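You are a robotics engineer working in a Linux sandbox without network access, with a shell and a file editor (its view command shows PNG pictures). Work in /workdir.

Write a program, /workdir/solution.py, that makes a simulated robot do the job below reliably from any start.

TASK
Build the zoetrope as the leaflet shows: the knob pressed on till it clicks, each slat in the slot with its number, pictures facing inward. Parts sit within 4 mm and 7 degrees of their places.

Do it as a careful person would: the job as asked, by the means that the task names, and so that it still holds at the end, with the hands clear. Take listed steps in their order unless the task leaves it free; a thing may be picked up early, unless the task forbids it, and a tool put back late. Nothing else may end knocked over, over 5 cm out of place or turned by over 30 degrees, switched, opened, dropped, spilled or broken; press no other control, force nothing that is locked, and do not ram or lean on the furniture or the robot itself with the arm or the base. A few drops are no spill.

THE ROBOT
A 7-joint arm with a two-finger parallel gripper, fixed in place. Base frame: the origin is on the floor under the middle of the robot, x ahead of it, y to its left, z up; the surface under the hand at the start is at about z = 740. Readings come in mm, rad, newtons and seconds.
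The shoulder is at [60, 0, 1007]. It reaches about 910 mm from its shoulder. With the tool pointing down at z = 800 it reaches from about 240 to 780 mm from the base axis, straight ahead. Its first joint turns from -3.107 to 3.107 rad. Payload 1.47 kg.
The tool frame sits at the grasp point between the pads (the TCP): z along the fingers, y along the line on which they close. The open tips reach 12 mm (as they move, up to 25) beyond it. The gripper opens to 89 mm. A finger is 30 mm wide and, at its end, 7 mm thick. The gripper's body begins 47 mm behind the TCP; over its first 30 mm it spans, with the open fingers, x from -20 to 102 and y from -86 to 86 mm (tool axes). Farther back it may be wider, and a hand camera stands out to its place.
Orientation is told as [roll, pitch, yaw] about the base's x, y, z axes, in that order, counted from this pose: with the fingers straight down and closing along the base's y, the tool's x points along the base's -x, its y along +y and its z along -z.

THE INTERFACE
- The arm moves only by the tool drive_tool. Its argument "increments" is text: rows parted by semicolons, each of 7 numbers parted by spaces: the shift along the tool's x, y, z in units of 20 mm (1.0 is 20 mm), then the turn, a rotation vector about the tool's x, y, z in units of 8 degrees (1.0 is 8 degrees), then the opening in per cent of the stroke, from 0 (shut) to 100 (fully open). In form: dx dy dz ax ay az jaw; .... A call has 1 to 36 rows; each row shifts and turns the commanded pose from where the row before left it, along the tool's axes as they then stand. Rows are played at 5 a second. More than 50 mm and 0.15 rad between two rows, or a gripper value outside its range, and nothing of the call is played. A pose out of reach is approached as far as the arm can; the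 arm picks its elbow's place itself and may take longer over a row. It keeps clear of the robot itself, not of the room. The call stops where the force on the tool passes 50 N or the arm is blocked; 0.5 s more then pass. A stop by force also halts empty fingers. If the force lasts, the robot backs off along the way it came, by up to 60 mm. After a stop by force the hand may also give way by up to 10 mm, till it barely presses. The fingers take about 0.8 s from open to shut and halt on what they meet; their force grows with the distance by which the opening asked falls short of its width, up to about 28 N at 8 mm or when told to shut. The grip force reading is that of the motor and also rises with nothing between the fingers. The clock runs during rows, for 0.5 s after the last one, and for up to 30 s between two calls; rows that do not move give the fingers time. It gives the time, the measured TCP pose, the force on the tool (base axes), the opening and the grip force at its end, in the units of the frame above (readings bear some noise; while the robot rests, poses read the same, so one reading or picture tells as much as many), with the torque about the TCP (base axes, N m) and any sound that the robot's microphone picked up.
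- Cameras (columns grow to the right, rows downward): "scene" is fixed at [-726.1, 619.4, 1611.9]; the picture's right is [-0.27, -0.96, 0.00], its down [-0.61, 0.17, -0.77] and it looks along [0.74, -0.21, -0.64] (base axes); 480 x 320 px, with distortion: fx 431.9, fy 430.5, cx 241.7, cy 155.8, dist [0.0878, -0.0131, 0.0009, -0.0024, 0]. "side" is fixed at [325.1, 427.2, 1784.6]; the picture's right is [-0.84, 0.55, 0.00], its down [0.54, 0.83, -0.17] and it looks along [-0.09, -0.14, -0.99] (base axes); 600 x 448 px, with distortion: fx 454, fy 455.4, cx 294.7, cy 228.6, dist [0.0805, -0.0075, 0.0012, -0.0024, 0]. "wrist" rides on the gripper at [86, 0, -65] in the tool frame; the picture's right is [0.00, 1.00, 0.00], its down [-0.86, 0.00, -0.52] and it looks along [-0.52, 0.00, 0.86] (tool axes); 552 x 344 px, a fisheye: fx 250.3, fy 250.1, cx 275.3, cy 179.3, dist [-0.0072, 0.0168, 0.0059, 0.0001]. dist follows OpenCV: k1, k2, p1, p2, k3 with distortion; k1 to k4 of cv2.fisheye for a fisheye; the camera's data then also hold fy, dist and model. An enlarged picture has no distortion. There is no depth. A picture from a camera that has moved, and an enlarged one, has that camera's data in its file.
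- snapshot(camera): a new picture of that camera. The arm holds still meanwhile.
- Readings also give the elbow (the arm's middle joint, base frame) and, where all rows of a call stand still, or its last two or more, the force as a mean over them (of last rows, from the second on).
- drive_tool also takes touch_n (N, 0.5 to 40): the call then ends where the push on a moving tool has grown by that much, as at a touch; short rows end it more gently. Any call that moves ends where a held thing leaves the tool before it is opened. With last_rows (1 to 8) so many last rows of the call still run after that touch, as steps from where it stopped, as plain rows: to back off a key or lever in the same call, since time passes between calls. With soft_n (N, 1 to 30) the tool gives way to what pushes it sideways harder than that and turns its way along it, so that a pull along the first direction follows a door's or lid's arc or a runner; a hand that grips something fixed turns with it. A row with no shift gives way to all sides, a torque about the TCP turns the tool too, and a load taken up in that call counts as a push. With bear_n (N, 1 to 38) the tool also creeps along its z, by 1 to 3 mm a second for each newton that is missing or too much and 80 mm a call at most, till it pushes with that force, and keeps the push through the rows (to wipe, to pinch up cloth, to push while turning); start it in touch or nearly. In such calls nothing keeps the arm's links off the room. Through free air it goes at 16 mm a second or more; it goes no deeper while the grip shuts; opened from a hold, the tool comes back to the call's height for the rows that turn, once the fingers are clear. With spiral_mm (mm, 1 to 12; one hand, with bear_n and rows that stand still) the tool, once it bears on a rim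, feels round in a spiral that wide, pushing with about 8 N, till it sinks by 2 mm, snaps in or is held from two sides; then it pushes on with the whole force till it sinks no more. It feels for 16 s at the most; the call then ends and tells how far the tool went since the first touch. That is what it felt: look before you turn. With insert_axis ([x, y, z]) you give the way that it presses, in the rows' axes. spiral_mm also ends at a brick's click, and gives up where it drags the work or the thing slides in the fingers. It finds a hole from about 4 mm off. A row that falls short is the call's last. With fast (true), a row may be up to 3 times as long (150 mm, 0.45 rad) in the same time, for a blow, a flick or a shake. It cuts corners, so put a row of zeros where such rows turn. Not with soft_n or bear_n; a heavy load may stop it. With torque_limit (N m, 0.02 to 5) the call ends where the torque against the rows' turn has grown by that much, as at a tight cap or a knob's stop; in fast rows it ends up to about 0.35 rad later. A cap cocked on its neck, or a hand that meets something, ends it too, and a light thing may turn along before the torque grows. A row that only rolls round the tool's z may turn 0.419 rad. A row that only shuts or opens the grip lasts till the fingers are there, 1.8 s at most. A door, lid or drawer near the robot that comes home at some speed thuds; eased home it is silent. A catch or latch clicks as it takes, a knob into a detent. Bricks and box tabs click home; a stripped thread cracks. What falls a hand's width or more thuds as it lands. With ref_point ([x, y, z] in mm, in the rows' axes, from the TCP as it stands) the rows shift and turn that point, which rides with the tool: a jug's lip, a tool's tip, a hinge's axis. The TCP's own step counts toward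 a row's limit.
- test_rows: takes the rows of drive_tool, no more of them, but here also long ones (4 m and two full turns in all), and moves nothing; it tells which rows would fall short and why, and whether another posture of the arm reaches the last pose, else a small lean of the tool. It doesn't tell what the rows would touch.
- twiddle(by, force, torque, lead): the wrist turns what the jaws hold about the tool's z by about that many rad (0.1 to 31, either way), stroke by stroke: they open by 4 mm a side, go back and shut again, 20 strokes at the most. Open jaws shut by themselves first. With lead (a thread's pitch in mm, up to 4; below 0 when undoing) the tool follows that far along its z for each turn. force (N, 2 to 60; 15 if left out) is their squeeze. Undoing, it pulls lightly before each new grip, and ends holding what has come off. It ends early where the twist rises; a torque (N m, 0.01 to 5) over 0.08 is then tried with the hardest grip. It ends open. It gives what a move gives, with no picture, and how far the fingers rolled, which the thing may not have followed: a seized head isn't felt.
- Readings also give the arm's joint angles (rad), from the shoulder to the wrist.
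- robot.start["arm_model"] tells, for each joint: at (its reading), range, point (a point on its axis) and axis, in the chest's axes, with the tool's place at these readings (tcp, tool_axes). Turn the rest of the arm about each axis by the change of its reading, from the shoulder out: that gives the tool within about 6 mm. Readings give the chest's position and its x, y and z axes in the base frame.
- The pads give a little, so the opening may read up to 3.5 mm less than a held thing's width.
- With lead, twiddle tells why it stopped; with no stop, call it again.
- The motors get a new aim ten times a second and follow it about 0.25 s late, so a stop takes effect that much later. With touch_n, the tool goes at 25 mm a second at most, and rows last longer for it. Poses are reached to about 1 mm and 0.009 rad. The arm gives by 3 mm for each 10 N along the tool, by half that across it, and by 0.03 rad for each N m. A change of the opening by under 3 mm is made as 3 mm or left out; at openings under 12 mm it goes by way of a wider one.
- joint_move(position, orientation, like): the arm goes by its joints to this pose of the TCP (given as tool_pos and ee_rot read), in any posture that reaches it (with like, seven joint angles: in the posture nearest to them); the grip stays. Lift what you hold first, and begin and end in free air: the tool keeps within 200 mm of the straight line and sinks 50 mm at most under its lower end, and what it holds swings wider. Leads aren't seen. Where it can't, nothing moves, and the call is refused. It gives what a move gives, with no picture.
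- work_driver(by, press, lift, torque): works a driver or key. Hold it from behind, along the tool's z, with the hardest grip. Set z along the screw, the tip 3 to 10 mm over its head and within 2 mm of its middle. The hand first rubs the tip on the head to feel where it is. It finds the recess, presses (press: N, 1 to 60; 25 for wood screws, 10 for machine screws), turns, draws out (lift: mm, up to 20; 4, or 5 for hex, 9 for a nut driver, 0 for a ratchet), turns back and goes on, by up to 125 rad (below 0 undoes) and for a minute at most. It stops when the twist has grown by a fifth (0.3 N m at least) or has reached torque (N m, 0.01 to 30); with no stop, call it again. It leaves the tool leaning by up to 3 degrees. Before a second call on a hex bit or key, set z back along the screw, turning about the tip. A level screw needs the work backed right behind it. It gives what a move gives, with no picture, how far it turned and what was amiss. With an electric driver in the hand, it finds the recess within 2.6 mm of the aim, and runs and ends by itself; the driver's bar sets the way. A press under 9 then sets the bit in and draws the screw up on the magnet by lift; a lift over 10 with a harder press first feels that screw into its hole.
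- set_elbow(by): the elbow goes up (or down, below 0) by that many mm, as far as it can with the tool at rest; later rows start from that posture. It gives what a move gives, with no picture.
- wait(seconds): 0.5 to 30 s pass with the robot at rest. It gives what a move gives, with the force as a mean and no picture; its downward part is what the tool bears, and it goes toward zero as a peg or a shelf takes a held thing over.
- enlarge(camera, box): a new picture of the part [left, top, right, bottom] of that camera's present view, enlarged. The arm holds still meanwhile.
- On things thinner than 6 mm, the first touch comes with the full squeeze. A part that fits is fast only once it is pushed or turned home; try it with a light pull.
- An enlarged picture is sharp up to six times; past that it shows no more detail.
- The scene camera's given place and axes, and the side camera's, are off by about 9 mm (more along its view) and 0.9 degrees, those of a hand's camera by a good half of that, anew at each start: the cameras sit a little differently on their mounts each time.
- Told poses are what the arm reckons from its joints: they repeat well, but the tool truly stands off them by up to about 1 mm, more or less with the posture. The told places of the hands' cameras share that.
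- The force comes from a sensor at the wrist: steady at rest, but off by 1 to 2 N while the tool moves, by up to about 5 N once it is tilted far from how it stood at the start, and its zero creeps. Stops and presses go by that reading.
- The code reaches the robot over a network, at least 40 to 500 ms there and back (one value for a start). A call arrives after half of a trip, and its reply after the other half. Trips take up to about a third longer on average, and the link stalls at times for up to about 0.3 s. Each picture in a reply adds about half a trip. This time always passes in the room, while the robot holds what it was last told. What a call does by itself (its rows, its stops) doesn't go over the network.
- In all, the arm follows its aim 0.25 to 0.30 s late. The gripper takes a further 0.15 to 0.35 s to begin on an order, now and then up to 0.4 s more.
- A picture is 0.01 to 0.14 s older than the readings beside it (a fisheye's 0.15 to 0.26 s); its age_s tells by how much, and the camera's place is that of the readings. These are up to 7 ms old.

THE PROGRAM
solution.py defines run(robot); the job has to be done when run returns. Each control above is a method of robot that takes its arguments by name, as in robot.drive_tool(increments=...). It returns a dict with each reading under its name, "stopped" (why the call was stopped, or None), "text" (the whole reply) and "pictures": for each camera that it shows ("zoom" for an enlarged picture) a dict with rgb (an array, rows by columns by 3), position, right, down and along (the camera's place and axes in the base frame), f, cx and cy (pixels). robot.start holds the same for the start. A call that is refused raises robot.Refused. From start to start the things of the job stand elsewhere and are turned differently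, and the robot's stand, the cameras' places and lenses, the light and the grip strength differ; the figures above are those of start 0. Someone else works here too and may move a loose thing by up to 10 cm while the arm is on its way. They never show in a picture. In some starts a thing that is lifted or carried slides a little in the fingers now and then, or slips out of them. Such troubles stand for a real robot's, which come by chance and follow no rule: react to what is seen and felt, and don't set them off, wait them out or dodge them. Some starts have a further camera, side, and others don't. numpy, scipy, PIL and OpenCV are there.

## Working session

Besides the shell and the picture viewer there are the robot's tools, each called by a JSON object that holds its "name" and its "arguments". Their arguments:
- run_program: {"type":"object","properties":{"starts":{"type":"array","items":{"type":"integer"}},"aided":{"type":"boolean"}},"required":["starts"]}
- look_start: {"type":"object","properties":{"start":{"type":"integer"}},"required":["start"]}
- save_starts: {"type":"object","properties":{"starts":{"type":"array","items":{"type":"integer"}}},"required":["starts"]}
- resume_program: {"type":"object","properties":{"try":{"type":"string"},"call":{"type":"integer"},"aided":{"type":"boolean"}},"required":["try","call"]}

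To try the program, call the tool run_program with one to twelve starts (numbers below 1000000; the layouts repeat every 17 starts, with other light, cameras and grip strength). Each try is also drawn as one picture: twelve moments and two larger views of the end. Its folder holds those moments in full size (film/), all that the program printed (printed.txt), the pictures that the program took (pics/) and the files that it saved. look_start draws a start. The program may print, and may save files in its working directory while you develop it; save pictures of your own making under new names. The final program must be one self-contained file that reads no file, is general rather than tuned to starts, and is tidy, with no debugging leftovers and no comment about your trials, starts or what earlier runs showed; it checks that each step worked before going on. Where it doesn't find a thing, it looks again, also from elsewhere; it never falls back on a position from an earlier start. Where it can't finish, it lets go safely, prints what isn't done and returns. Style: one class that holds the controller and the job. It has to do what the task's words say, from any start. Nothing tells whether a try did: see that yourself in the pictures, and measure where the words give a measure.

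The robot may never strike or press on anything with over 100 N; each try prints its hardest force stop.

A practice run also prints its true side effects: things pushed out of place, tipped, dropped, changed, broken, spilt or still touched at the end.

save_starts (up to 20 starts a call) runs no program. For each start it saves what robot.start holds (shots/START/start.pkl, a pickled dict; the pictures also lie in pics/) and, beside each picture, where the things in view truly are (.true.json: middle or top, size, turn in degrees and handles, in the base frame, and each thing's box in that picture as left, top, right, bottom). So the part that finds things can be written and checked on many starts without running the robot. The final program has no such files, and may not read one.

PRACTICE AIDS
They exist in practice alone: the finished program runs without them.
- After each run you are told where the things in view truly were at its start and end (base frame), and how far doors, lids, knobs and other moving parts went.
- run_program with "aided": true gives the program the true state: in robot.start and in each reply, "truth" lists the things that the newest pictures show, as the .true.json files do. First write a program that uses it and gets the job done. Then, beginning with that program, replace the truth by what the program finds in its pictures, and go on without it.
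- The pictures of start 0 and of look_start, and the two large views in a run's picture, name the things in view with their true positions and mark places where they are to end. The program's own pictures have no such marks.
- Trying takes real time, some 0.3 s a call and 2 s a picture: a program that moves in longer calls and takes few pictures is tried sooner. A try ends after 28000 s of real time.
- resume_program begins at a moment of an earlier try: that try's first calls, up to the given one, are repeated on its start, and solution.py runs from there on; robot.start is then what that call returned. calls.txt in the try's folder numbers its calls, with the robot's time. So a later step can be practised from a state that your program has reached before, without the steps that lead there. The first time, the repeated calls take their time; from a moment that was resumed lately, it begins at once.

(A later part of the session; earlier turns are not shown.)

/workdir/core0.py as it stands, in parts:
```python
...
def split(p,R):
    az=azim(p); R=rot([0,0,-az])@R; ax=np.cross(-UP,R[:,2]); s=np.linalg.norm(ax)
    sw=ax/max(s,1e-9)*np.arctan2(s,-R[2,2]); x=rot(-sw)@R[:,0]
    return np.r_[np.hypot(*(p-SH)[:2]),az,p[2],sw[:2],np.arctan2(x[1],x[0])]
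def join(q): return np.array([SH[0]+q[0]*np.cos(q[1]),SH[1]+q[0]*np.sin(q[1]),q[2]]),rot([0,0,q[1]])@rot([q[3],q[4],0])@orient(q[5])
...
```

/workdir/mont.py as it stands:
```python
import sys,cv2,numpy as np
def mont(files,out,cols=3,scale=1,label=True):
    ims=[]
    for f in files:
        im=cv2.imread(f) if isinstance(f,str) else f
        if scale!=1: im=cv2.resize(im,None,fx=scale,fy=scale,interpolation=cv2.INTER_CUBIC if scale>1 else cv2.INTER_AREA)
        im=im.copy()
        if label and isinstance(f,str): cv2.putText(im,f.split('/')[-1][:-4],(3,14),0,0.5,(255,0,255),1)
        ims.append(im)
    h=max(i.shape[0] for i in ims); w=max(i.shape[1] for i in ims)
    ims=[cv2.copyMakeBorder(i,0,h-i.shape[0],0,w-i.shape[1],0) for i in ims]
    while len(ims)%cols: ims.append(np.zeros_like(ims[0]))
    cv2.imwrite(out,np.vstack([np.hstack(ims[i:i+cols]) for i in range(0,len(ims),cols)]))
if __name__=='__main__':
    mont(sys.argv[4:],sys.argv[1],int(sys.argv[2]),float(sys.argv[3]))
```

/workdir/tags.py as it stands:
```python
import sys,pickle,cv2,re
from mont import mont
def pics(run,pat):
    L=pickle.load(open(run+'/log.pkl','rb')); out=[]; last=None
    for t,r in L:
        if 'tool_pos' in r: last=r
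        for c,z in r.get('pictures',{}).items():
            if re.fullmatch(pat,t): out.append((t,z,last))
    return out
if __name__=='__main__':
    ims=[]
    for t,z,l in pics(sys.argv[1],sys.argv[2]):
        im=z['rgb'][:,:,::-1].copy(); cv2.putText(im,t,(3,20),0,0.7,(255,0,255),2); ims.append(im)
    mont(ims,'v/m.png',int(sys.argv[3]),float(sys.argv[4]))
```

View /workdir/v/m2.png

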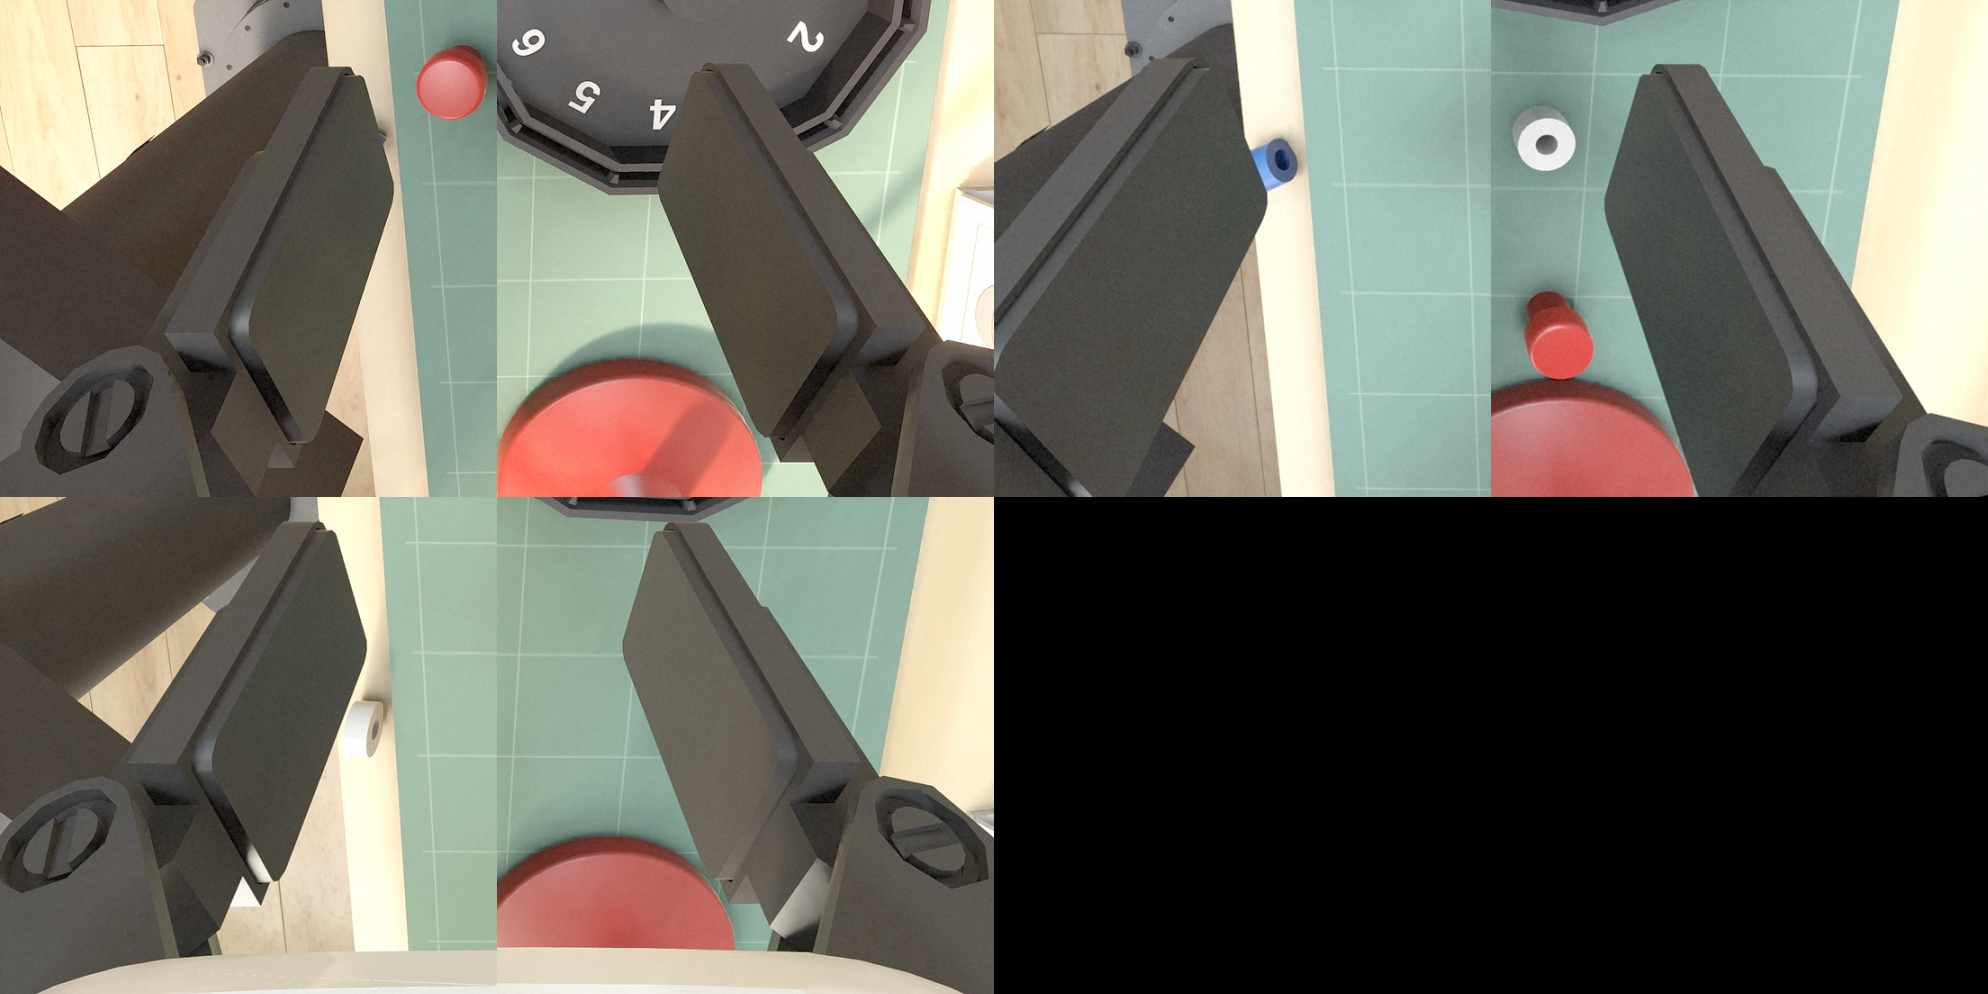

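```bash
cd /workdir; ls; echo ------; cat core0.py; echo ------; cat geo.py; echo ------; cat cal2.py
```

```text
H.pkl
cal2.py
cal8.py
core0.py
devlib.py
geo.py
h8.npy
m1.py
m2.py
m3.py
mont.py
pics
runs
shots
solution.py
start0
tags.py
ttc.npy
v
------
import numpy as np, cv2, pickle
from scipy.spatial.transform import Rotation
DOWN=np.diag([-1.,1,-1]); UP=np.array([0,0,1.]); SH=np.array([60,0,1007.])
def rot(v): return Rotation.from_rotvec(v).as_matrix()
def rotvec(R): return Rotation.from_matrix(R).as_rotvec()
def wrap(a): return (a+np.pi)%(2*np.pi)-np.pi
def orient(h,lean=0.): return rot([0,0,h+np.pi])@DOWN@rot([0,lean,0])
def azim(p): return np.arctan2(p[1]-SH[1],p[0]-SH[0])
def split(p,R):
    az=azim(p); R=rot([0,0,-az])@R; ax=np.cross(-UP,R[:,2]); s=np.linalg.norm(ax)
    sw=ax/max(s,1e-9)*np.arctan2(s,-R[2,2]); x=rot(-sw)@R[:,0]
    return np.r_[np.hypot(*(p-SH)[:2]),az,p[2],sw[:2],np.arctan2(x[1],x[0])]
def join(q): return np.array([SH[0]+q[0]*np.cos(q[1]),SH[1]+q[0]*np.sin(q[1]),q[2]]),rot([0,0,q[1]])@rot([q[3],q[4],0])@orient(q[5])
class C:
    def __init__(s,robot):
        s.robot=robot; s.last=robot.start; s.log=[('start',dict(robot.start))]; s.jaw=100; s.sync()
    def sync(s): s.p=np.array(s.last['tool_pos'],float); s.R=Rotation.from_euler('xyz',s.last['ee_rot']).as_matrix()@DOWN
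    def call(s,name,tag='',**k):
        r=getattr(s.robot,name)(**k); s.log.append((tag or name,dict(r)))
        if 'tool_pos' in r: s.last=r
        return r
    def play(s,poses,hold=3,**k):
        rows=[]; p,R=s.p,s.R
        for q,Q in poses:
            rows.append(' '.join('%.5f'%v for v in [*(R.T@(q-p)/20),*(np.degrees(rotvec(R.T@Q))/8),s.jaw])); p,R=q,Q
        rows+=['0 0 0 0 0 0 %.2f'%s.jaw]*hold
        for i in range(0,len(rows),36):
            r=s.call('drive_tool',increments=';'.join(rows[i:i+36]),**k)
            if r['stopped'] or 'out of reach' in r['text']: print(r['stopped'],[l for l in r['text'].split('\n') if 'reach' in l]); s.sync(); return r
        s.p,s.R=p,R; return r
    def swing(s,p,R):
        a,b=split(s.p,s.R),split(np.array(p,float),R); d=b-a
        n=int(max(np.linalg.norm([d[0],d[1]*max(a[0],b[0]),d[2]])/45,(abs(d[1])+abs(d[5])+np.hypot(d[3],d[4]))/.14))+1
        return s.play([join(a+d*(i+1)/n) for i in range(n)])
def rays(pic,uv):
    K=np.array([[pic['f'],0,pic['cx']],[0,pic.get('fy',pic['f']),pic['cy']],[0,0,1.]])
    n=cv2.undistortPoints(np.array(uv,float).reshape(-1,1,2),K,np.array(pic.get('dist',[0]*5),float)).reshape(-1,2)
    return np.c_[n,np.ones(len(n))]@np.array([pic['right'],pic['down'],pic['along']])
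def green(rgb):
    f=cv2.GaussianBlur(rgb,(0,0),1).astype(float)+4; r,g,b=f.transpose(2,0,1)
    return (g>1.17*r)&(g>.95*b)&(g>30)
def rough_mat(pics):
    P=[]
    for pic in pics:
        m=cv2.morphologyEx(green(pic['rgb']).astype(np.uint8),cv2.MORPH_OPEN,np.ones((3,3)))
        n,lab,st,_=cv2.connectedComponentsWithStats(m); v,u=np.nonzero((lab>0)&(st[lab,4]>.1*st[1:,4].max()))
        r=rays(pic,np.c_[u,v]); P.append((pic['position']+r*((749-pic['position'][2])/r[:,2])[:,None])[:,:2])
    c,sz,a=cv2.minAreaRect(np.vstack(P).astype(np.float32)); a=np.radians(a+(90 if sz[0]>sz[1] else 0))
    if abs(wrap(a-azim(c)))>np.pi/2: a=wrap(a+np.pi)
    return np.array(c),a,sorted(sz)
------
import pickle,numpy as np,cv2
from devlib import *
from tags import pics
from scipy.ndimage import map_coordinates,gaussian_filter
from scipy.optimize import least_squares
def circ(c,r,n=90,a0=0,a1=2*np.pi):
    a=np.linspace(a0,a1,n,endpoint=False); return np.asarray(c)+r*np.c_[np.cos(a),np.sin(a),0*a]
def corr(z,h):
    """h: shift (camera axes) and rotation (camera axes)"""
    C=np.c_[z['right'],z['down'],z['along']]; U,_,V=np.linalg.svd(C); C=U@V
    C2=C@rot(h[3:]/100); o=dict(z); o.update(position=z['position']+C@h[:3],right=C2[:,0],down=C2[:,1],along=C2[:,2]); return o
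def smooth(z,s=1.2): return gaussian_filter(z['rgb'].astype(float),(s,s,0))
def edges(im,p,n,w):
    s=np.arange(-w,w+.1,.5); q=p[:,None]+s[None,:,None]*n[:,None]
    pr=np.stack([map_coordinates(im[...,c],[q[...,1],q[...,0]],order=1,mode='nearest') for c in range(3)],-1)
    g=np.linalg.norm(pr[:,2:]-pr[:,:-2],axis=2); g=gaussian_filter(g,(0,1)); s=s[1:-1]
    k=g[:,1:-1].argmax(1)+1; i=np.arange(len(k))
    d=s[k]+.5*np.clip(.5*(g[i,k-1]-g[i,k+1])/(g[i,k-1]-2*g[i,k]+g[i,k+1]-1e-9),-1,1)
    return p+n*d[:,None],g[i,k]
def normals(z,P,T):
    p=project(z,P); t=project(z,P+T*.01)-p; t/=np.linalg.norm(t,axis=1)[:,None]; return p,np.c_[t[:,1],-t[:,0]]
def ray(z,uv):
    uv=np.atleast_2d(uv); return z['along']+np.outer((uv[:,0]-z['cx'])/z['f'],z['right'])+np.outer((uv[:,1]-z['cy'])/z['f'],z['down'])
def onplane(z,uv,h):
    r=ray(z,uv); return z['position']+r*((h-z['position'][2])/r[:,2])[:,None]
def tri(obs):
    A=np.zeros((3,3)); b=np.zeros(3)
    for z,uv in obs:
        r=ray(z,uv)[0]; r/=np.linalg.norm(r); M=np.eye(3)-np.outer(r,r); A+=M; b+=M@z['position']
    return np.linalg.solve(A,b)
def draw(z,curves,scale=2,gain=1):
    im=cv2.resize(np.clip((z['rgb'][:,:,::-1]/255.)**(1/gain)*255,0,255).astype(np.uint8),None,fx=scale,fy=scale,interpolation=cv2.INTER_CUBIC)
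    for P in curves:
        for u,v in project(z,P):
            if abs(u)<1e4 and abs(v)<1e4: cv2.circle(im,(int((u+.5)*scale),int((v+.5)*scale)),1,(255,0,255),-1)
    return im
def fitcurves(views,fun,x,ws=(8,4,3),fs=.7,sm=1.0):
    """fun(x,z)->(P,T)"""
    x=np.array(x,float); ims=[smooth(z,sm) for z in views]
    for w in ws:
        E=[]; x0=x.copy()
        for z,im in zip(views,ims):
            P,T=fun(x,z); p,n=normals(z,P,T); e,g=edges(im,p,n,w); ok=(p>3).all(1)&(p<548).all(1)&(g>.5); E.append((e,n,ok))
        def res(x): return np.concatenate([(((project(z,fun(x,z)[0])-e)*n).sum(1))[ok] for z,(e,n,ok) in zip(views,E)]+[(x-x0)*.02])
        o=least_squares(res,x,loss='cauchy',f_scale=fs); x=o.x
    return x,np.median(abs(o.fun))
def ring(c,r,n=90,a0=0,a1=2*np.pi):
    a=np.linspace(a0,a1,n,endpoint=False); return np.asarray(c)+r*np.c_[np.cos(a),np.sin(a),0*a],np.c_[-np.sin(a),np.cos(a),0*a]
def seg(a,b,n=20):
    a=np.array(a,float);b=np.array(b,float); t=(np.arange(n)+.5)/n; return a+np.outer(t,b-a),np.tile((b-a)/np.linalg.norm(b-a),(n,1))
def cat(L): return np.vstack([l[0] for l in L]),np.vstack([l[1] for l in L])
def facing(z,c): v=z['position']-c; return np.arctan2(v[1],v[0])
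------
from geo import *
import glob,json
from mont import mont
def basemodel(x,z):
    c=x[:3]; f=facing(z,c)
    return cat([ring(c+[0,0,117],3,30),ring(c+[0,0,33.7],13,60),ring(c+[0,0,x[3]],x[4],70,f+1.8,f+2*np.pi-1.8)])
H={}; out=[]
for run in sorted(glob.glob('runs/007*')):
    V=[z for t,z,l in pics(run,'base')]
    # coarse: red silhouette
    cons=[]
    for z in V:
        f=z['rgb'].astype(float); m=(f[...,0]>1.15*f[...,1])&(f[...,0]>1.1*f[...,2])&(f[...,1]<1.2*f[...,2]+12)
        n,lab,st,_=cv2.connectedComponentsWithStats(cv2.morphologyEx(m.astype(np.uint8),cv2.MORPH_OPEN,np.ones((5,5)))); k=1+st[1:,4].argmax()
        v,u=np.nonzero(lab==k); h=cv2.convexHull(np.c_[u,v])[:,0].astype(float); cons.append(h[(h>2).all(1)&(h<549).all(1)])
    def res(x):
        return np.concatenate([np.linalg.norm(onplane(corr(z,x[2:]),h,756)[:,:2]-x[:2],axis=1)-60.5 for z,h in zip(V,cons)]+[x[5:]*1.,x[2:5]*.05])
    x=least_squares(res,np.r_[onplane(V[0],cons[0],756)[:,:2].mean(0),np.zeros(6)],loss='soft_l1').x
    x=np.r_[x[:2],749,10,59.5,x[2:]]
    ims=[smooth(z,1) for z in V]
    for w in [14,10,8,5,4,3,3]:
        E=[]
        for z,im in zip(V,ims):
            zc=corr(z,x[5:]); P,T=basemodel(x,zc); p,n=normals(zc,P,T); e,g=edges(im,p,n,w); E.append((e,n,(p>3).all(1)&(p<548).all(1)))
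        def res(x): return np.concatenate([((project(corr(z,x[5:]),basemodel(x,z)[0])-e)*n).sum(1)[ok] for z,(e,n,ok) in zip(V,E)])
        o=least_squares(res,x,loss='soft_l1' if w>5 else 'cauchy',f_scale=1); x=o.x
    print(run,x,np.median(abs(o.fun)).round(2)); H[run]=x[5:]
    out+= [draw(corr(z,x[5:]),[basemodel(x,z)[0]],1) for z in V[2:3]]
pickle.dump(H,open('H.pkl','wb'))
mont(out,'v/m.png',6,.5)
ims=[draw(z,[],1,1.6) for run in sorted(H)[:3] for t,z,l in pics(run,'fingL|fingR')]
mont(ims,'v/m2.png',4,.9)
```

```bash
cd /workdir; cat tags.py mont.py devlib.py; echo -----; diff core0.py solution.py | head -150; ls runs
```

```text
import sys,pickle,cv2,re
from mont import mont
def pics(run,pat):
    L=pickle.load(open(run+'/log.pkl','rb')); out=[]; last=None
    for t,r in L:
        if 'tool_pos' in r: last=r
        for c,z in r.get('pictures',{}).items():
            if re.fullmatch(pat,t): out.append((t,z,last))
    return out
if __name__=='__main__':
    ims=[]
    for t,z,l in pics(sys.argv[1],sys.argv[2]):
        im=z['rgb'][:,:,::-1].copy(); cv2.putText(im,t,(3,20),0,0.7,(255,0,255),2); ims.append(im)
    mont(ims,'v/m.png',int(sys.argv[3]),float(sys.argv[4]))
import sys,cv2,numpy as np
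def mont(files,out,cols=3,scale=1,label=True):
    ims=[]
    for f in files:
        im=cv2.imread(f) if isinstance(f,str) else f
        if scale!=1: im=cv2.resize(im,None,fx=scale,fy=scale,interpolation=cv2.INTER_CUBIC if scale>1 else cv2.INTER_AREA)
        im=im.copy()
        if label and isinstance(f,str): cv2.putText(im,f.split('/')[-1][:-4],(3,14),0,0.5,(255,0,255),1)
        ims.append(im)
    h=max(i.shape[0] for i in ims); w=max(i.shape[1] for i in ims)
    ims=[cv2.copyMakeBorder(i,0,h-i.shape[0],0,w-i.shape[1],0) for i in ims]
    while len(ims)%cols: ims.append(np.zeros_like(ims[0]))
    cv2.imwrite(out,np.vstack([np.hstack(ims[i:i+cols]) for i in range(0,len(ims),cols)]))
if __name__=='__main__':
    mont(sys.argv[4:],sys.argv[1],int(sys.argv[2]),float(sys.argv[3]))
import numpy as np, cv2, pickle, math
from scipy.spatial.transform import Rotation as Ro
np.set_printoptions(precision=2,suppress=True,linewidth=200)
VERB=False
DOWN=np.diag([-1.,1,-1])
def rz(a): return Ro.from_euler('z',a).as_matrix()
def rot(v): return Ro.from_rotvec(v).as_matrix()
def tool_R(r): return Ro.from_euler('xyz',r['ee_rot']).as_matrix()@DOWN
def project(pic,P):
    P=np.atleast_2d(P)-pic['position']
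    x,y,z=P@pic['right'],P@pic['down'],P@pic['along']
    if pic.get('model')=='fisheye':
        r=np.hypot(x,y)+1e-9; t=np.arctan2(r,z); k=pic['dist']
        td=t*(1+k[0]*t**2+k[1]*t**4+k[2]*t**6+k[3]*t**8)
        return np.c_[pic['cx']+pic['f']*td*x/r,pic['cy']+pic['fy']*td*y/r]
    return np.c_[pic['cx']+pic['f']*x/z,pic['cy']+pic.get('fy',pic['f'])*y/z]
class Dev:
    def __init__(s,robot):
        s.r=robot; s.last=robot.start; s.log=[('start',robot.start)]; s.jaw=100
        s.p=np.array(s.last['tool_pos'],float); s.R=tool_R(s.last)
    def call(s,name,tag='',**k):
        r=getattr(s.r,name)(**k); s.log.append((tag or name,dict(r)))
        if 'tool_pos' in r: s.last=r
        return r
    def move(s,p=None,R=None,jaw=None,step=40,hold=0,tag='',**k):
        p=s.p if p is None else np.array(p,float); R=s.R if R is None else R
        if jaw is not None: s.jaw=jaw
        rv=Ro.from_matrix(s.R.T@R).as_rotvec()
        n=max(1,int(np.ceil(max(np.linalg.norm(p-s.p)/step,np.linalg.norm(rv)/0.14))))
        rows=[]; Rc=s.R
        for i in range(n):
            d=Rc.T@(p-s.p)/n/20; a=np.degrees(rv)/n/8
            rows.append(' '.join('%.5f'%v for v in [*d,*a,s.jaw])); Rc=Rc@rot(rv/n)
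        rows+=['0 0 0 0 0 0 %.3f'%s.jaw]*hold
        for i in range(0,len(rows),36):
            r=s.call('drive_tool',tag,increments=';'.join(rows[i:i+36]),**k)
        ep=np.array(r['tool_pos'])-p; eR=Ro.from_matrix(tool_R(r)@R.T).as_rotvec()
        if VERB: print('move',tag,p,'err',ep,np.degrees(eR),'F',r['wrist_force'],'open',r['opening'],r['finger_force'],r['stopped'],list(r.get('pictures',{})))
        s.p,s.R=p,R
        if r['stopped'] or 'out of reach' in r['text']: s.p=np.array(r['tool_pos'],float); s.R=tool_R(r); print(r['text'])
        return r
    def snap(s,tag='',cam='wrist'):
        return s.call('snapshot',tag,camera=cam)['pictures'][cam]
    def wristpic(s):
        w=dict(s.r.start['pictures']['wrist']); R=tool_R(s.last); p=np.array(s.last['tool_pos'])
        w.update(position=p+R@[86,0,-65],right=R@[0,1,0],down=R@[-.856,0,-.517],along=R@[-.517,0,.856]); return w
    def zoom(s,P,size,tag=''):
        w=s.wristpic(); u,v=project(w,P)[0]; h=size/2/np.linalg.norm(P-w['position'])*250
        box=[int(max(0,u-h)),int(max(0,v-h)),int(min(552,u+h)),int(min(344,v+h))]
        r=s.call('enlarge',tag,camera='wrist',box=box); z=r['pictures']['zoom']
        return z
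    def save(s): pickle.dump(s.log,open('log.pkl','wb'))

def pose(yaw,lean=0,roll=0):
    """yaw: direction (deg) in which the camera stands from the tool; lean>0: fingers point toward that side"""
    return rz(np.radians(yaw+180))@DOWN@rot([0,np.radians(lean),0])@rot([np.radians(roll),0,0])
def jmove(d,p,R,like=None):
    k=dict(position=[float(v) for v in p],orientation=[float(v) for v in Ro.from_matrix(R@DOWN).as_euler('xyz')])
    if like is not None: k['like']=like
    r=d.call('joint_move',**k); d.p=np.array(p,float); d.R=R; return r
def aim(d,P,dist,R,off=(0,0)):
    """put the camera so that P is on its axis"""
    a=R@np.array([-.517,0,.856]); return np.array(P)-a*dist-R@np.array([86,0,-65])
-----
50a51,71
> CT=np.array([86,0,-65.]); CR=np.array([[0,1,0],[-.856,0,-.517],[-.517,0,.856]]).T
> def zoom(d,P,size,tag):
>     v=CR.T@(d.R.T@(P-d.p)-CT); r=np.hypot(*v[:2]); t=np.arctan2(r,v[2]); u=np.array([275.3,179.3])+250*t*v[:2]/r; h=250*np.arctan(size/2/np.linalg.norm(v))
>     return d.call('enlarge',tag,camera='wrist',box=[int(max(0,u[0]-h)),int(max(0,u[1]-h)),int(min(552,u[0]+h)),int(min(344,u[1]+h))])['pictures']['zoom']
> def run(robot):
>     d=C(robot)
>     c,a,_=rough_mat([robot.start['pictures']['scene']]); u=np.array([np.cos(a),np.sin(a),0]); v=np.array([-u[1],u[0],0]); c=np.r_[c,749]
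>     az=azim(d.p); p=np.array([60+420*np.cos(az),420*np.sin(az),1040]); R=orient(az)
>     d.call('joint_move',position=p.tolist(),orientation=Rotation.from_matrix(R@DOWN).as_euler('xyz').tolist(),like=[az,-.3,0,2.1,0,1.3,0]); d.p,d.R=p,R
>     R=orient(a,np.radians(15))
>     for k in (-250,0,250):
>         cam=c+k*v+[0,0,380]+20*u
>         d.swing(cam-R@CT,R); d.call('snapshot','sfish',camera='wrist'); d.call('enlarge','survey',camera='wrist',box=[140,0,412,250])
>     R=orient(a+np.pi/2,np.radians(20)); d.swing(c+240*v-60*u+[0,0,170],R)
>     d.call('snapshot','ffish',camera='wrist')
>     d.call('enlarge','fingL',camera='wrist',box=[110,215,230,335]); d.call('enlarge','fingR',camera='wrist',box=[322,215,442,335]); d.call('enlarge','fingB',camera='wrist',box=[110,130,440,344])
>     B=c+45*u+[0,0,75]
>     for h,l in [(100,10),(0,0),(0,25),(-100,10),(-150,0)]:
>         R=orient(azim(B)+np.radians(h),np.radians(l)); d.swing(B-R@(CT+CR[:,2]*200),R); zoom(d,B,170,'base')
>     S=c-250*v+[0,0,60]; R=orient(a+np.radians(150),np.radians(0)); d.swing(S-40*u+[0,0,170],R); d.call('enlarge','slats',camera='wrist',box=[140,0,412,270])
>     pickle.dump(d.log,open('log.pkl','wb'))
002_start1
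003_start2
004_start2
005_start8
006_start8
007_start0
007_start1
007_start10
007_start16
007_start4
007_start5
```

```bash
cd /workdir; python3 tags.py runs/007_start0 'survey|fingL|fingR|fingB|slats|ffish' 4 .7; cp v/m.png v/a.png; python3 -c "
import json
for l in json.load(open('shots/0/'+[f for f in __import__('os').listdir('shots/0') if f.endswith('true.json')][0])) if False else []: pass
"; ls shots/0 shots/0/pics; python3 -c "
import json,glob
f=glob.glob('shots/0/pics/*side*.true.json')[0]
print(open(f).read()[:1500])"
```

```text
shots/0:
pics
start.pkl

shots/0/pics:
000_scene.json
000_scene.png
000_scene.true.json
000_side.json
000_side.png
000_side.true.json
000_wrist.json
000_wrist.png
000_wrist.true.json
{"time_s": 0.0, "things": [{"name": "thrust collar", "centre": [76.0, 506.0, 754.0], "size": [22.0, 22.0, 10.0], "yaw": 0.0, "tilt": 0, "foot_top_z": [749.0, 759.0], "box": [401, 273, 412, 283]}, {"name": "ball bearing", "centre": [208.0, 403.0, 753.0], "size": [26.0, 26.0, 9.0], "yaw": -73.0, "tilt": 0, "foot_top_z": [749.0, 758.0], "box": [327, 266, 338, 277]}, {"name": "hub weight", "centre": [-71.0, 535.0, 754.0], "size": [44.0, 44.0, 10.0], "yaw": -45.0, "tilt": 24, "foot_top_z": [740.0, 767.0], "box": [457, 243, 478, 263]}, {"name": "spacer sleeve", "centre": [33.0, 410.0, 748.0], "size": [18.0, 18.0, 14.0], "yaw": 94.0, "tilt": 90, "foot_top_z": [737.0, 760.0], "box": [392, 228, 401, 237]}, {"name": "slotted turntable", "centre": [141.0, 629.0, 763.0], "size": [191.0, 191.0, 29.0], "yaw": -45.0, "tilt": 0, "foot_top_z": [749.0, 778.0], "box": [371, 297, 462, 390]}, {"name": "picture slat one", "centre": [424.0, 269.0, 789.0], "size": [40.0, 3.0, 80.0], "yaw": -45.0, "tilt": 0, "foot_top_z": [749.0, 829.0], "box": [205, 268, 229, 276]}, {"name": "picture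 slat two", "centre": [547.0, 302.0, 789.0], "size": [40.0, 3.0, 80.0], "yaw": -45.0, "tilt": 0, "foot_top_z": [749.0, 829.0], "box": [161, 314, 189, 320]}, {"name": "picture slat three", "centre": [300.0, 237.0, 789.0], "size": [40.0, 3.0, 80.0], "yaw": -45.0, "tilt": 0, "foot_top_z": [749.0, 829.0], "box": [247, 224, 268, 234]}, {"name": "picture slat four", "centre": [514.0, 179.0, 789.0], "size": [40.0, 3.0, 80.0], "
```

View /workdir/v/a.png

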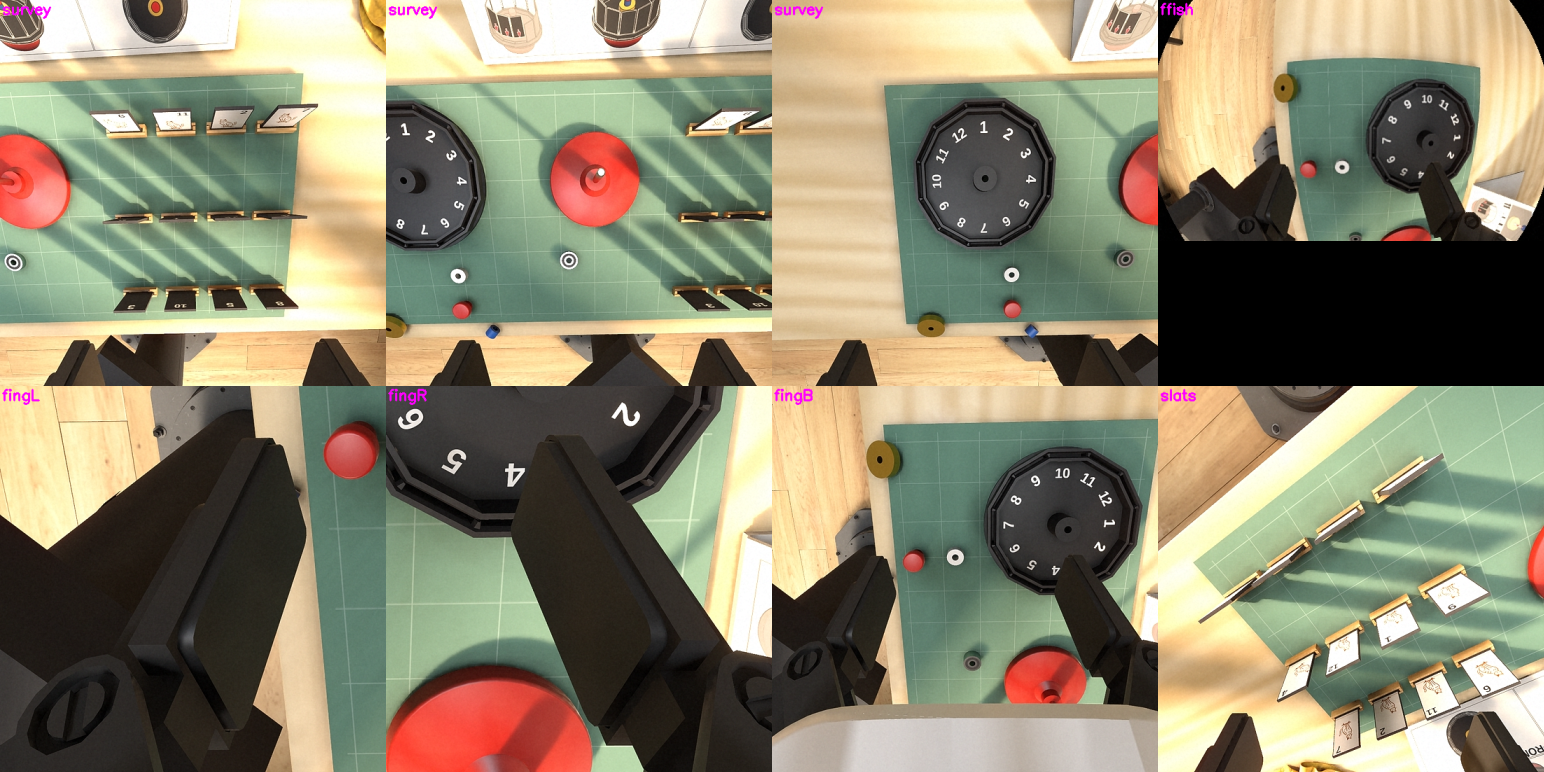

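```bash
cd /workdir; df -h . | tail -1; du -sh runs/*; ls runs/007_start0 runs/007_start0/pics | head -40; head -30 runs/007_start0/calls.txt; cat runs/007_start0/pics/$(ls runs/007_start0/pics | grep zoom.json | head -1); python3 - <<'E'
import pickle
L=pickle.load(open('runs/007_start0/log.pkl','rb'))
print(L[2][1]['text']); print({k:v for k,v in L[2][1].items() if k!='text'})
print(L[4][1]['text'])
E
stat -c '%y %n' runs/007*/printed.txt solution.py
```

```text
/dev/vda        252G  1.8G   80G   3% /
1008K	runs/002_start1
8.3M	runs/003_start2
35M	runs/004_start2
33M	runs/005_start8
69M	runs/006_start8
27M	runs/007_start0
27M	runs/007_start1
27M	runs/007_start10
27M	runs/007_start16
25M	runs/007_start4
26M	runs/007_start5
runs/007_start0:
calls.txt
film
film.png
log.pkl
pics
printed.txt
solution.py

runs/007_start0/pics:
000_scene.json
000_scene.png
000_side.json
000_side.png
000_wrist.json
000_wrist.png
004_wrist.json
004_wrist.png
005_zoom.json
005_zoom.png
007_wrist.json
007_wrist.png
008_zoom.json
008_zoom.png
011_wrist.json
011_wrist.png
012_zoom.json
012_zoom.png
014_wrist.json
014_wrist.png
015_zoom.json
015_zoom.png
016_zoom.json
016_zoom.png
017_zoom.json
017_zoom.png
020_zoom.json
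020_zoom.png
022_zoom.json
022_zoom.png
1 3.7 s joint_move
2 6.3 s drive_tool
3 6.4 s snapshot
4 6.5 s enlarge
5 9.7 s drive_tool
6 9.8 s snapshot
7 9.9 s enlarge
8 12.6 s drive_tool
9 12.6 s snapshot
10 12.8 s enlarge
11 17.0 s drive_tool
12 17.1 s snapshot
13 17.2 s enlarge
14 17.3 s enlarge
15 17.4 s enlarge
16 21.3 s drive_tool
17 21.3 s enlarge
18 25.4 s drive_tool
19 25.5 s enlarge
20 27.6 s drive_tool
21 27.6 s enlarge
22 32.3 s drive_tool
23 32.4 s enlarge
24 35.2 s drive_tool
25 35.3 s enlarge
26 43.1 s drive_tool
27 45.8 s drive_tool
28 45.8 s enlarge
{"position": [452.1, 265.0, 1129.0], "right": [0.6942, -0.7198, -0.0015], "down": [-0.6904, -0.6664, 0.2814], "along": [-0.2036, -0.1943, -0.9596], "f": 368.4, "cx": 274.1, "cy": 398.4, "age_s": 0.194}t: 6.3
tool_pos: [403.5, 217.5, 1043.8]
ee_rot: [0.0, 0.258, -2.374]
wrist_force: [0.3, -0.3, -0.1]
mean force: [0.01, -0.04, -0.09]
ft_torque: [0.05, 0.03, 0.01]
opening: 88.8
finger_force: 0.0
joint angles: [0.347, -0.45, 0.159, 2.321, 0.162, 1.019, -0.337]
elbow: [-19.0, -20.2, 1293.1]
joints allow a turn about the tool's z of: [3.491, -3.665]
chest position: [0.1, -0.2, 1006.9]
chest axes: [[1.0, 0.0, 0.0], [0.0, 1.0, 0.0], [0.0, 0.0, 1.0]]
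{'stopped': None, 't': 6.3, 'tool_pos': [403.5, 217.5, 1043.8], 'ee_rot': [0.0, 0.258, -2.374], 'wrist_force': [0.3, -0.3, -0.1], 'mean force': [0.01, -0.04, -0.09], 'ft_torque': [0.05, 0.03, 0.01], 'opening': 88.8, 'finger_force': 0.0, 'joint angles': [0.347, -0.45, 0.159, 2.321, 0.162, 1.019, -0.337], 'elbow': [-19.0, -20.2, 1293.1], "joints allow a turn about the tool's z of": [3.491, -3.665], 'chest position': [0.1, -0.2, 1006.9], 'chest axes': [[1.0, 0.0, 0.0], [0.0, 1.0, 0.0], [0.0, 0.0, 1.0]], 'pictures': {}}
1.47 times; it has an f, cx and cy of its own
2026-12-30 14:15:17.339597954 +0000 runs/007_start0/printed.txt
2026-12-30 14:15:16.958557011 +0000 runs/007_start1/printed.txt
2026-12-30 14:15:41.887432651 +0000 runs/007_start10/printed.txt
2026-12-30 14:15:41.517307747 +0000 runs/007_start16/printed.txt
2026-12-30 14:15:19.291098819 +0000 runs/007_start4/printed.txt
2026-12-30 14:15:17.171940014 +0000 runs/007_start5/printed.txt
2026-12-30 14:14:53.284642778 +0000 solution.py
```

```bash
cd /workdir; python3 - <<'E'
import json,glob,numpy as np
for s in range(17):
    T={}
    for f in glob.glob(f'shots/{s}/pics/*.true.json'):
        for t in json.load(open(f))['things']: T[t['name']]=t
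    o=[]
    for n in ['thrust collar','ball bearing','hub weight','spacer sleeve','slotted turntable','picture slat nine','picture slat seven']:
        t=T.get(n)
        if t: c=t['centre']; o.append('%s r%d z%d t%d%s'%(n.split()[-1][:4],np.hypot(c[0]-60,c[1]),t['foot_top_z'][0],t['tilt'],' y%d az%d'%(t['yaw'],np.degrees(np.arctan2(c[1],c[0]-60))) if t['tilt']>5 else ''))
    print(s,' | '.join(o))
E
```

```text
0 coll r506 z749 t0 | bear r429 z749 t0 | weig r550 z740 t24 y-45 az103 | slee r410 z737 t90 y94 az93 | turn r634 z749 t0 | nine r447 z749 t0 | seve r590 z749 t0
1 coll r619 z749 t0 | bear r654 z749 t0 | weig r542 z749 t0 | slee r439 z737 t90 y162 az87 | turn r710 z749 t0 | nine r497 z749 t1 | seve r637 z749 t1
2 coll r601 z749 t0 | bear r417 z749 t0 | weig r600 z749 t0 | slee r532 z749 t0 | turn r771 z749 t0 | nine r549 z749 t1 | seve r700 z749 t1
3 coll r709 z749 t0 | bear r500 z749 t0 | weig r527 z749 t0 | slee r423 z749 t0 | turn r684 z749 t0 | nine r549 z749 t1 | seve r700 z749 t1
4 coll r357 z739 t40 y126 az83 | bear r391 z739 t24 y-55 az89 | weig r633 z749 t0 | slee r464 z749 t0 | turn r666 z749 t0 | nine r450 z749 t0 | seve r575 z749 t0
5 coll r495 z749 t0 | bear r753 z749 t0 | weig r648 z749 t0 | slee r640 z749 t0 | turn r736 z749 t0 | nine r596 z749 t1 | seve r732 z749 t1
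6 coll r624 z749 t0 | bear r524 z749 t0 | weig r565 z749 t0 | slee r645 z749 t0 | turn r685 z749 t0 | nine r549 z749 t0 | seve r701 z749 t0
7 coll r501 z749 t0 | bear r414 z749 t0 | weig r398 z749 t0 | slee r551 z749 t0 | turn r605 z749 t0 | nine r458 z749 t1 | seve r630 z749 t1
8 coll r336 z749 t0 | bear r572 z749 t0 | weig r415 z749 t0 | slee r250 z749 t0 | turn r555 z749 t0 | nine r382 z749 t0 | seve r544 z749 t0
9 coll r498 z749 t0 | bear r418 z749 t0 | weig r517 z749 t0 | slee r478 z749 t0 | turn r657 z749 t0 | nine r568 z749 t1 | seve r741 z749 t1
10 coll r405 z736 t90 y-48 az67 | bear r651 z749 t0 | weig r568 z749 t0 | slee r545 z749 t0 | turn r689 z749 t0 | nine r556 z749 t1 | seve r720 z749 t1
11 coll r541 z749 t0 | bear r561 z749 t0 | weig r625 z749 t0 | slee r670 z749 t0 | turn r766 z749 t0 | nine r548 z749 t1 | seve r672 z749 t1
12 coll r274 z749 t0 | bear r510 z749 t0 | weig r477 z749 t0 | slee r320 z749 t0 | turn r525 z749 t0 | nine r391 z749 t0 | seve r567 z749 t0
13 coll r383 z749 t0 | bear r656 z749 t0 | weig r460 z749 t0 | slee r496 z749 t0 | turn r692 z749 t0 | nine r499 z749 t1 | seve r654 z749 t1
14 coll r468 z749 t0 | bear r601 z749 t0 | weig r611 z749 t0 | slee r477 z749 t0 | turn r704 z749 t0 | nine r499 z749 t0 | seve r624 z749 t0
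15 coll r474 z749 t0 | bear r745 z749 t0 | weig r639 z749 t0 | slee r539 z749 t0 | turn r751 z749 t0 | nine r548 z749 t1 | seve r672 z749 t1
16 coll r414 z737 t38 y107 az92 | bear r449 z738 t28 y73 az96 | weig r626 z749 t0 | slee r440 z749 t0 | turn r666 z749 t0 | nine r450 z749 t0 | seve r575 z749 t0
```

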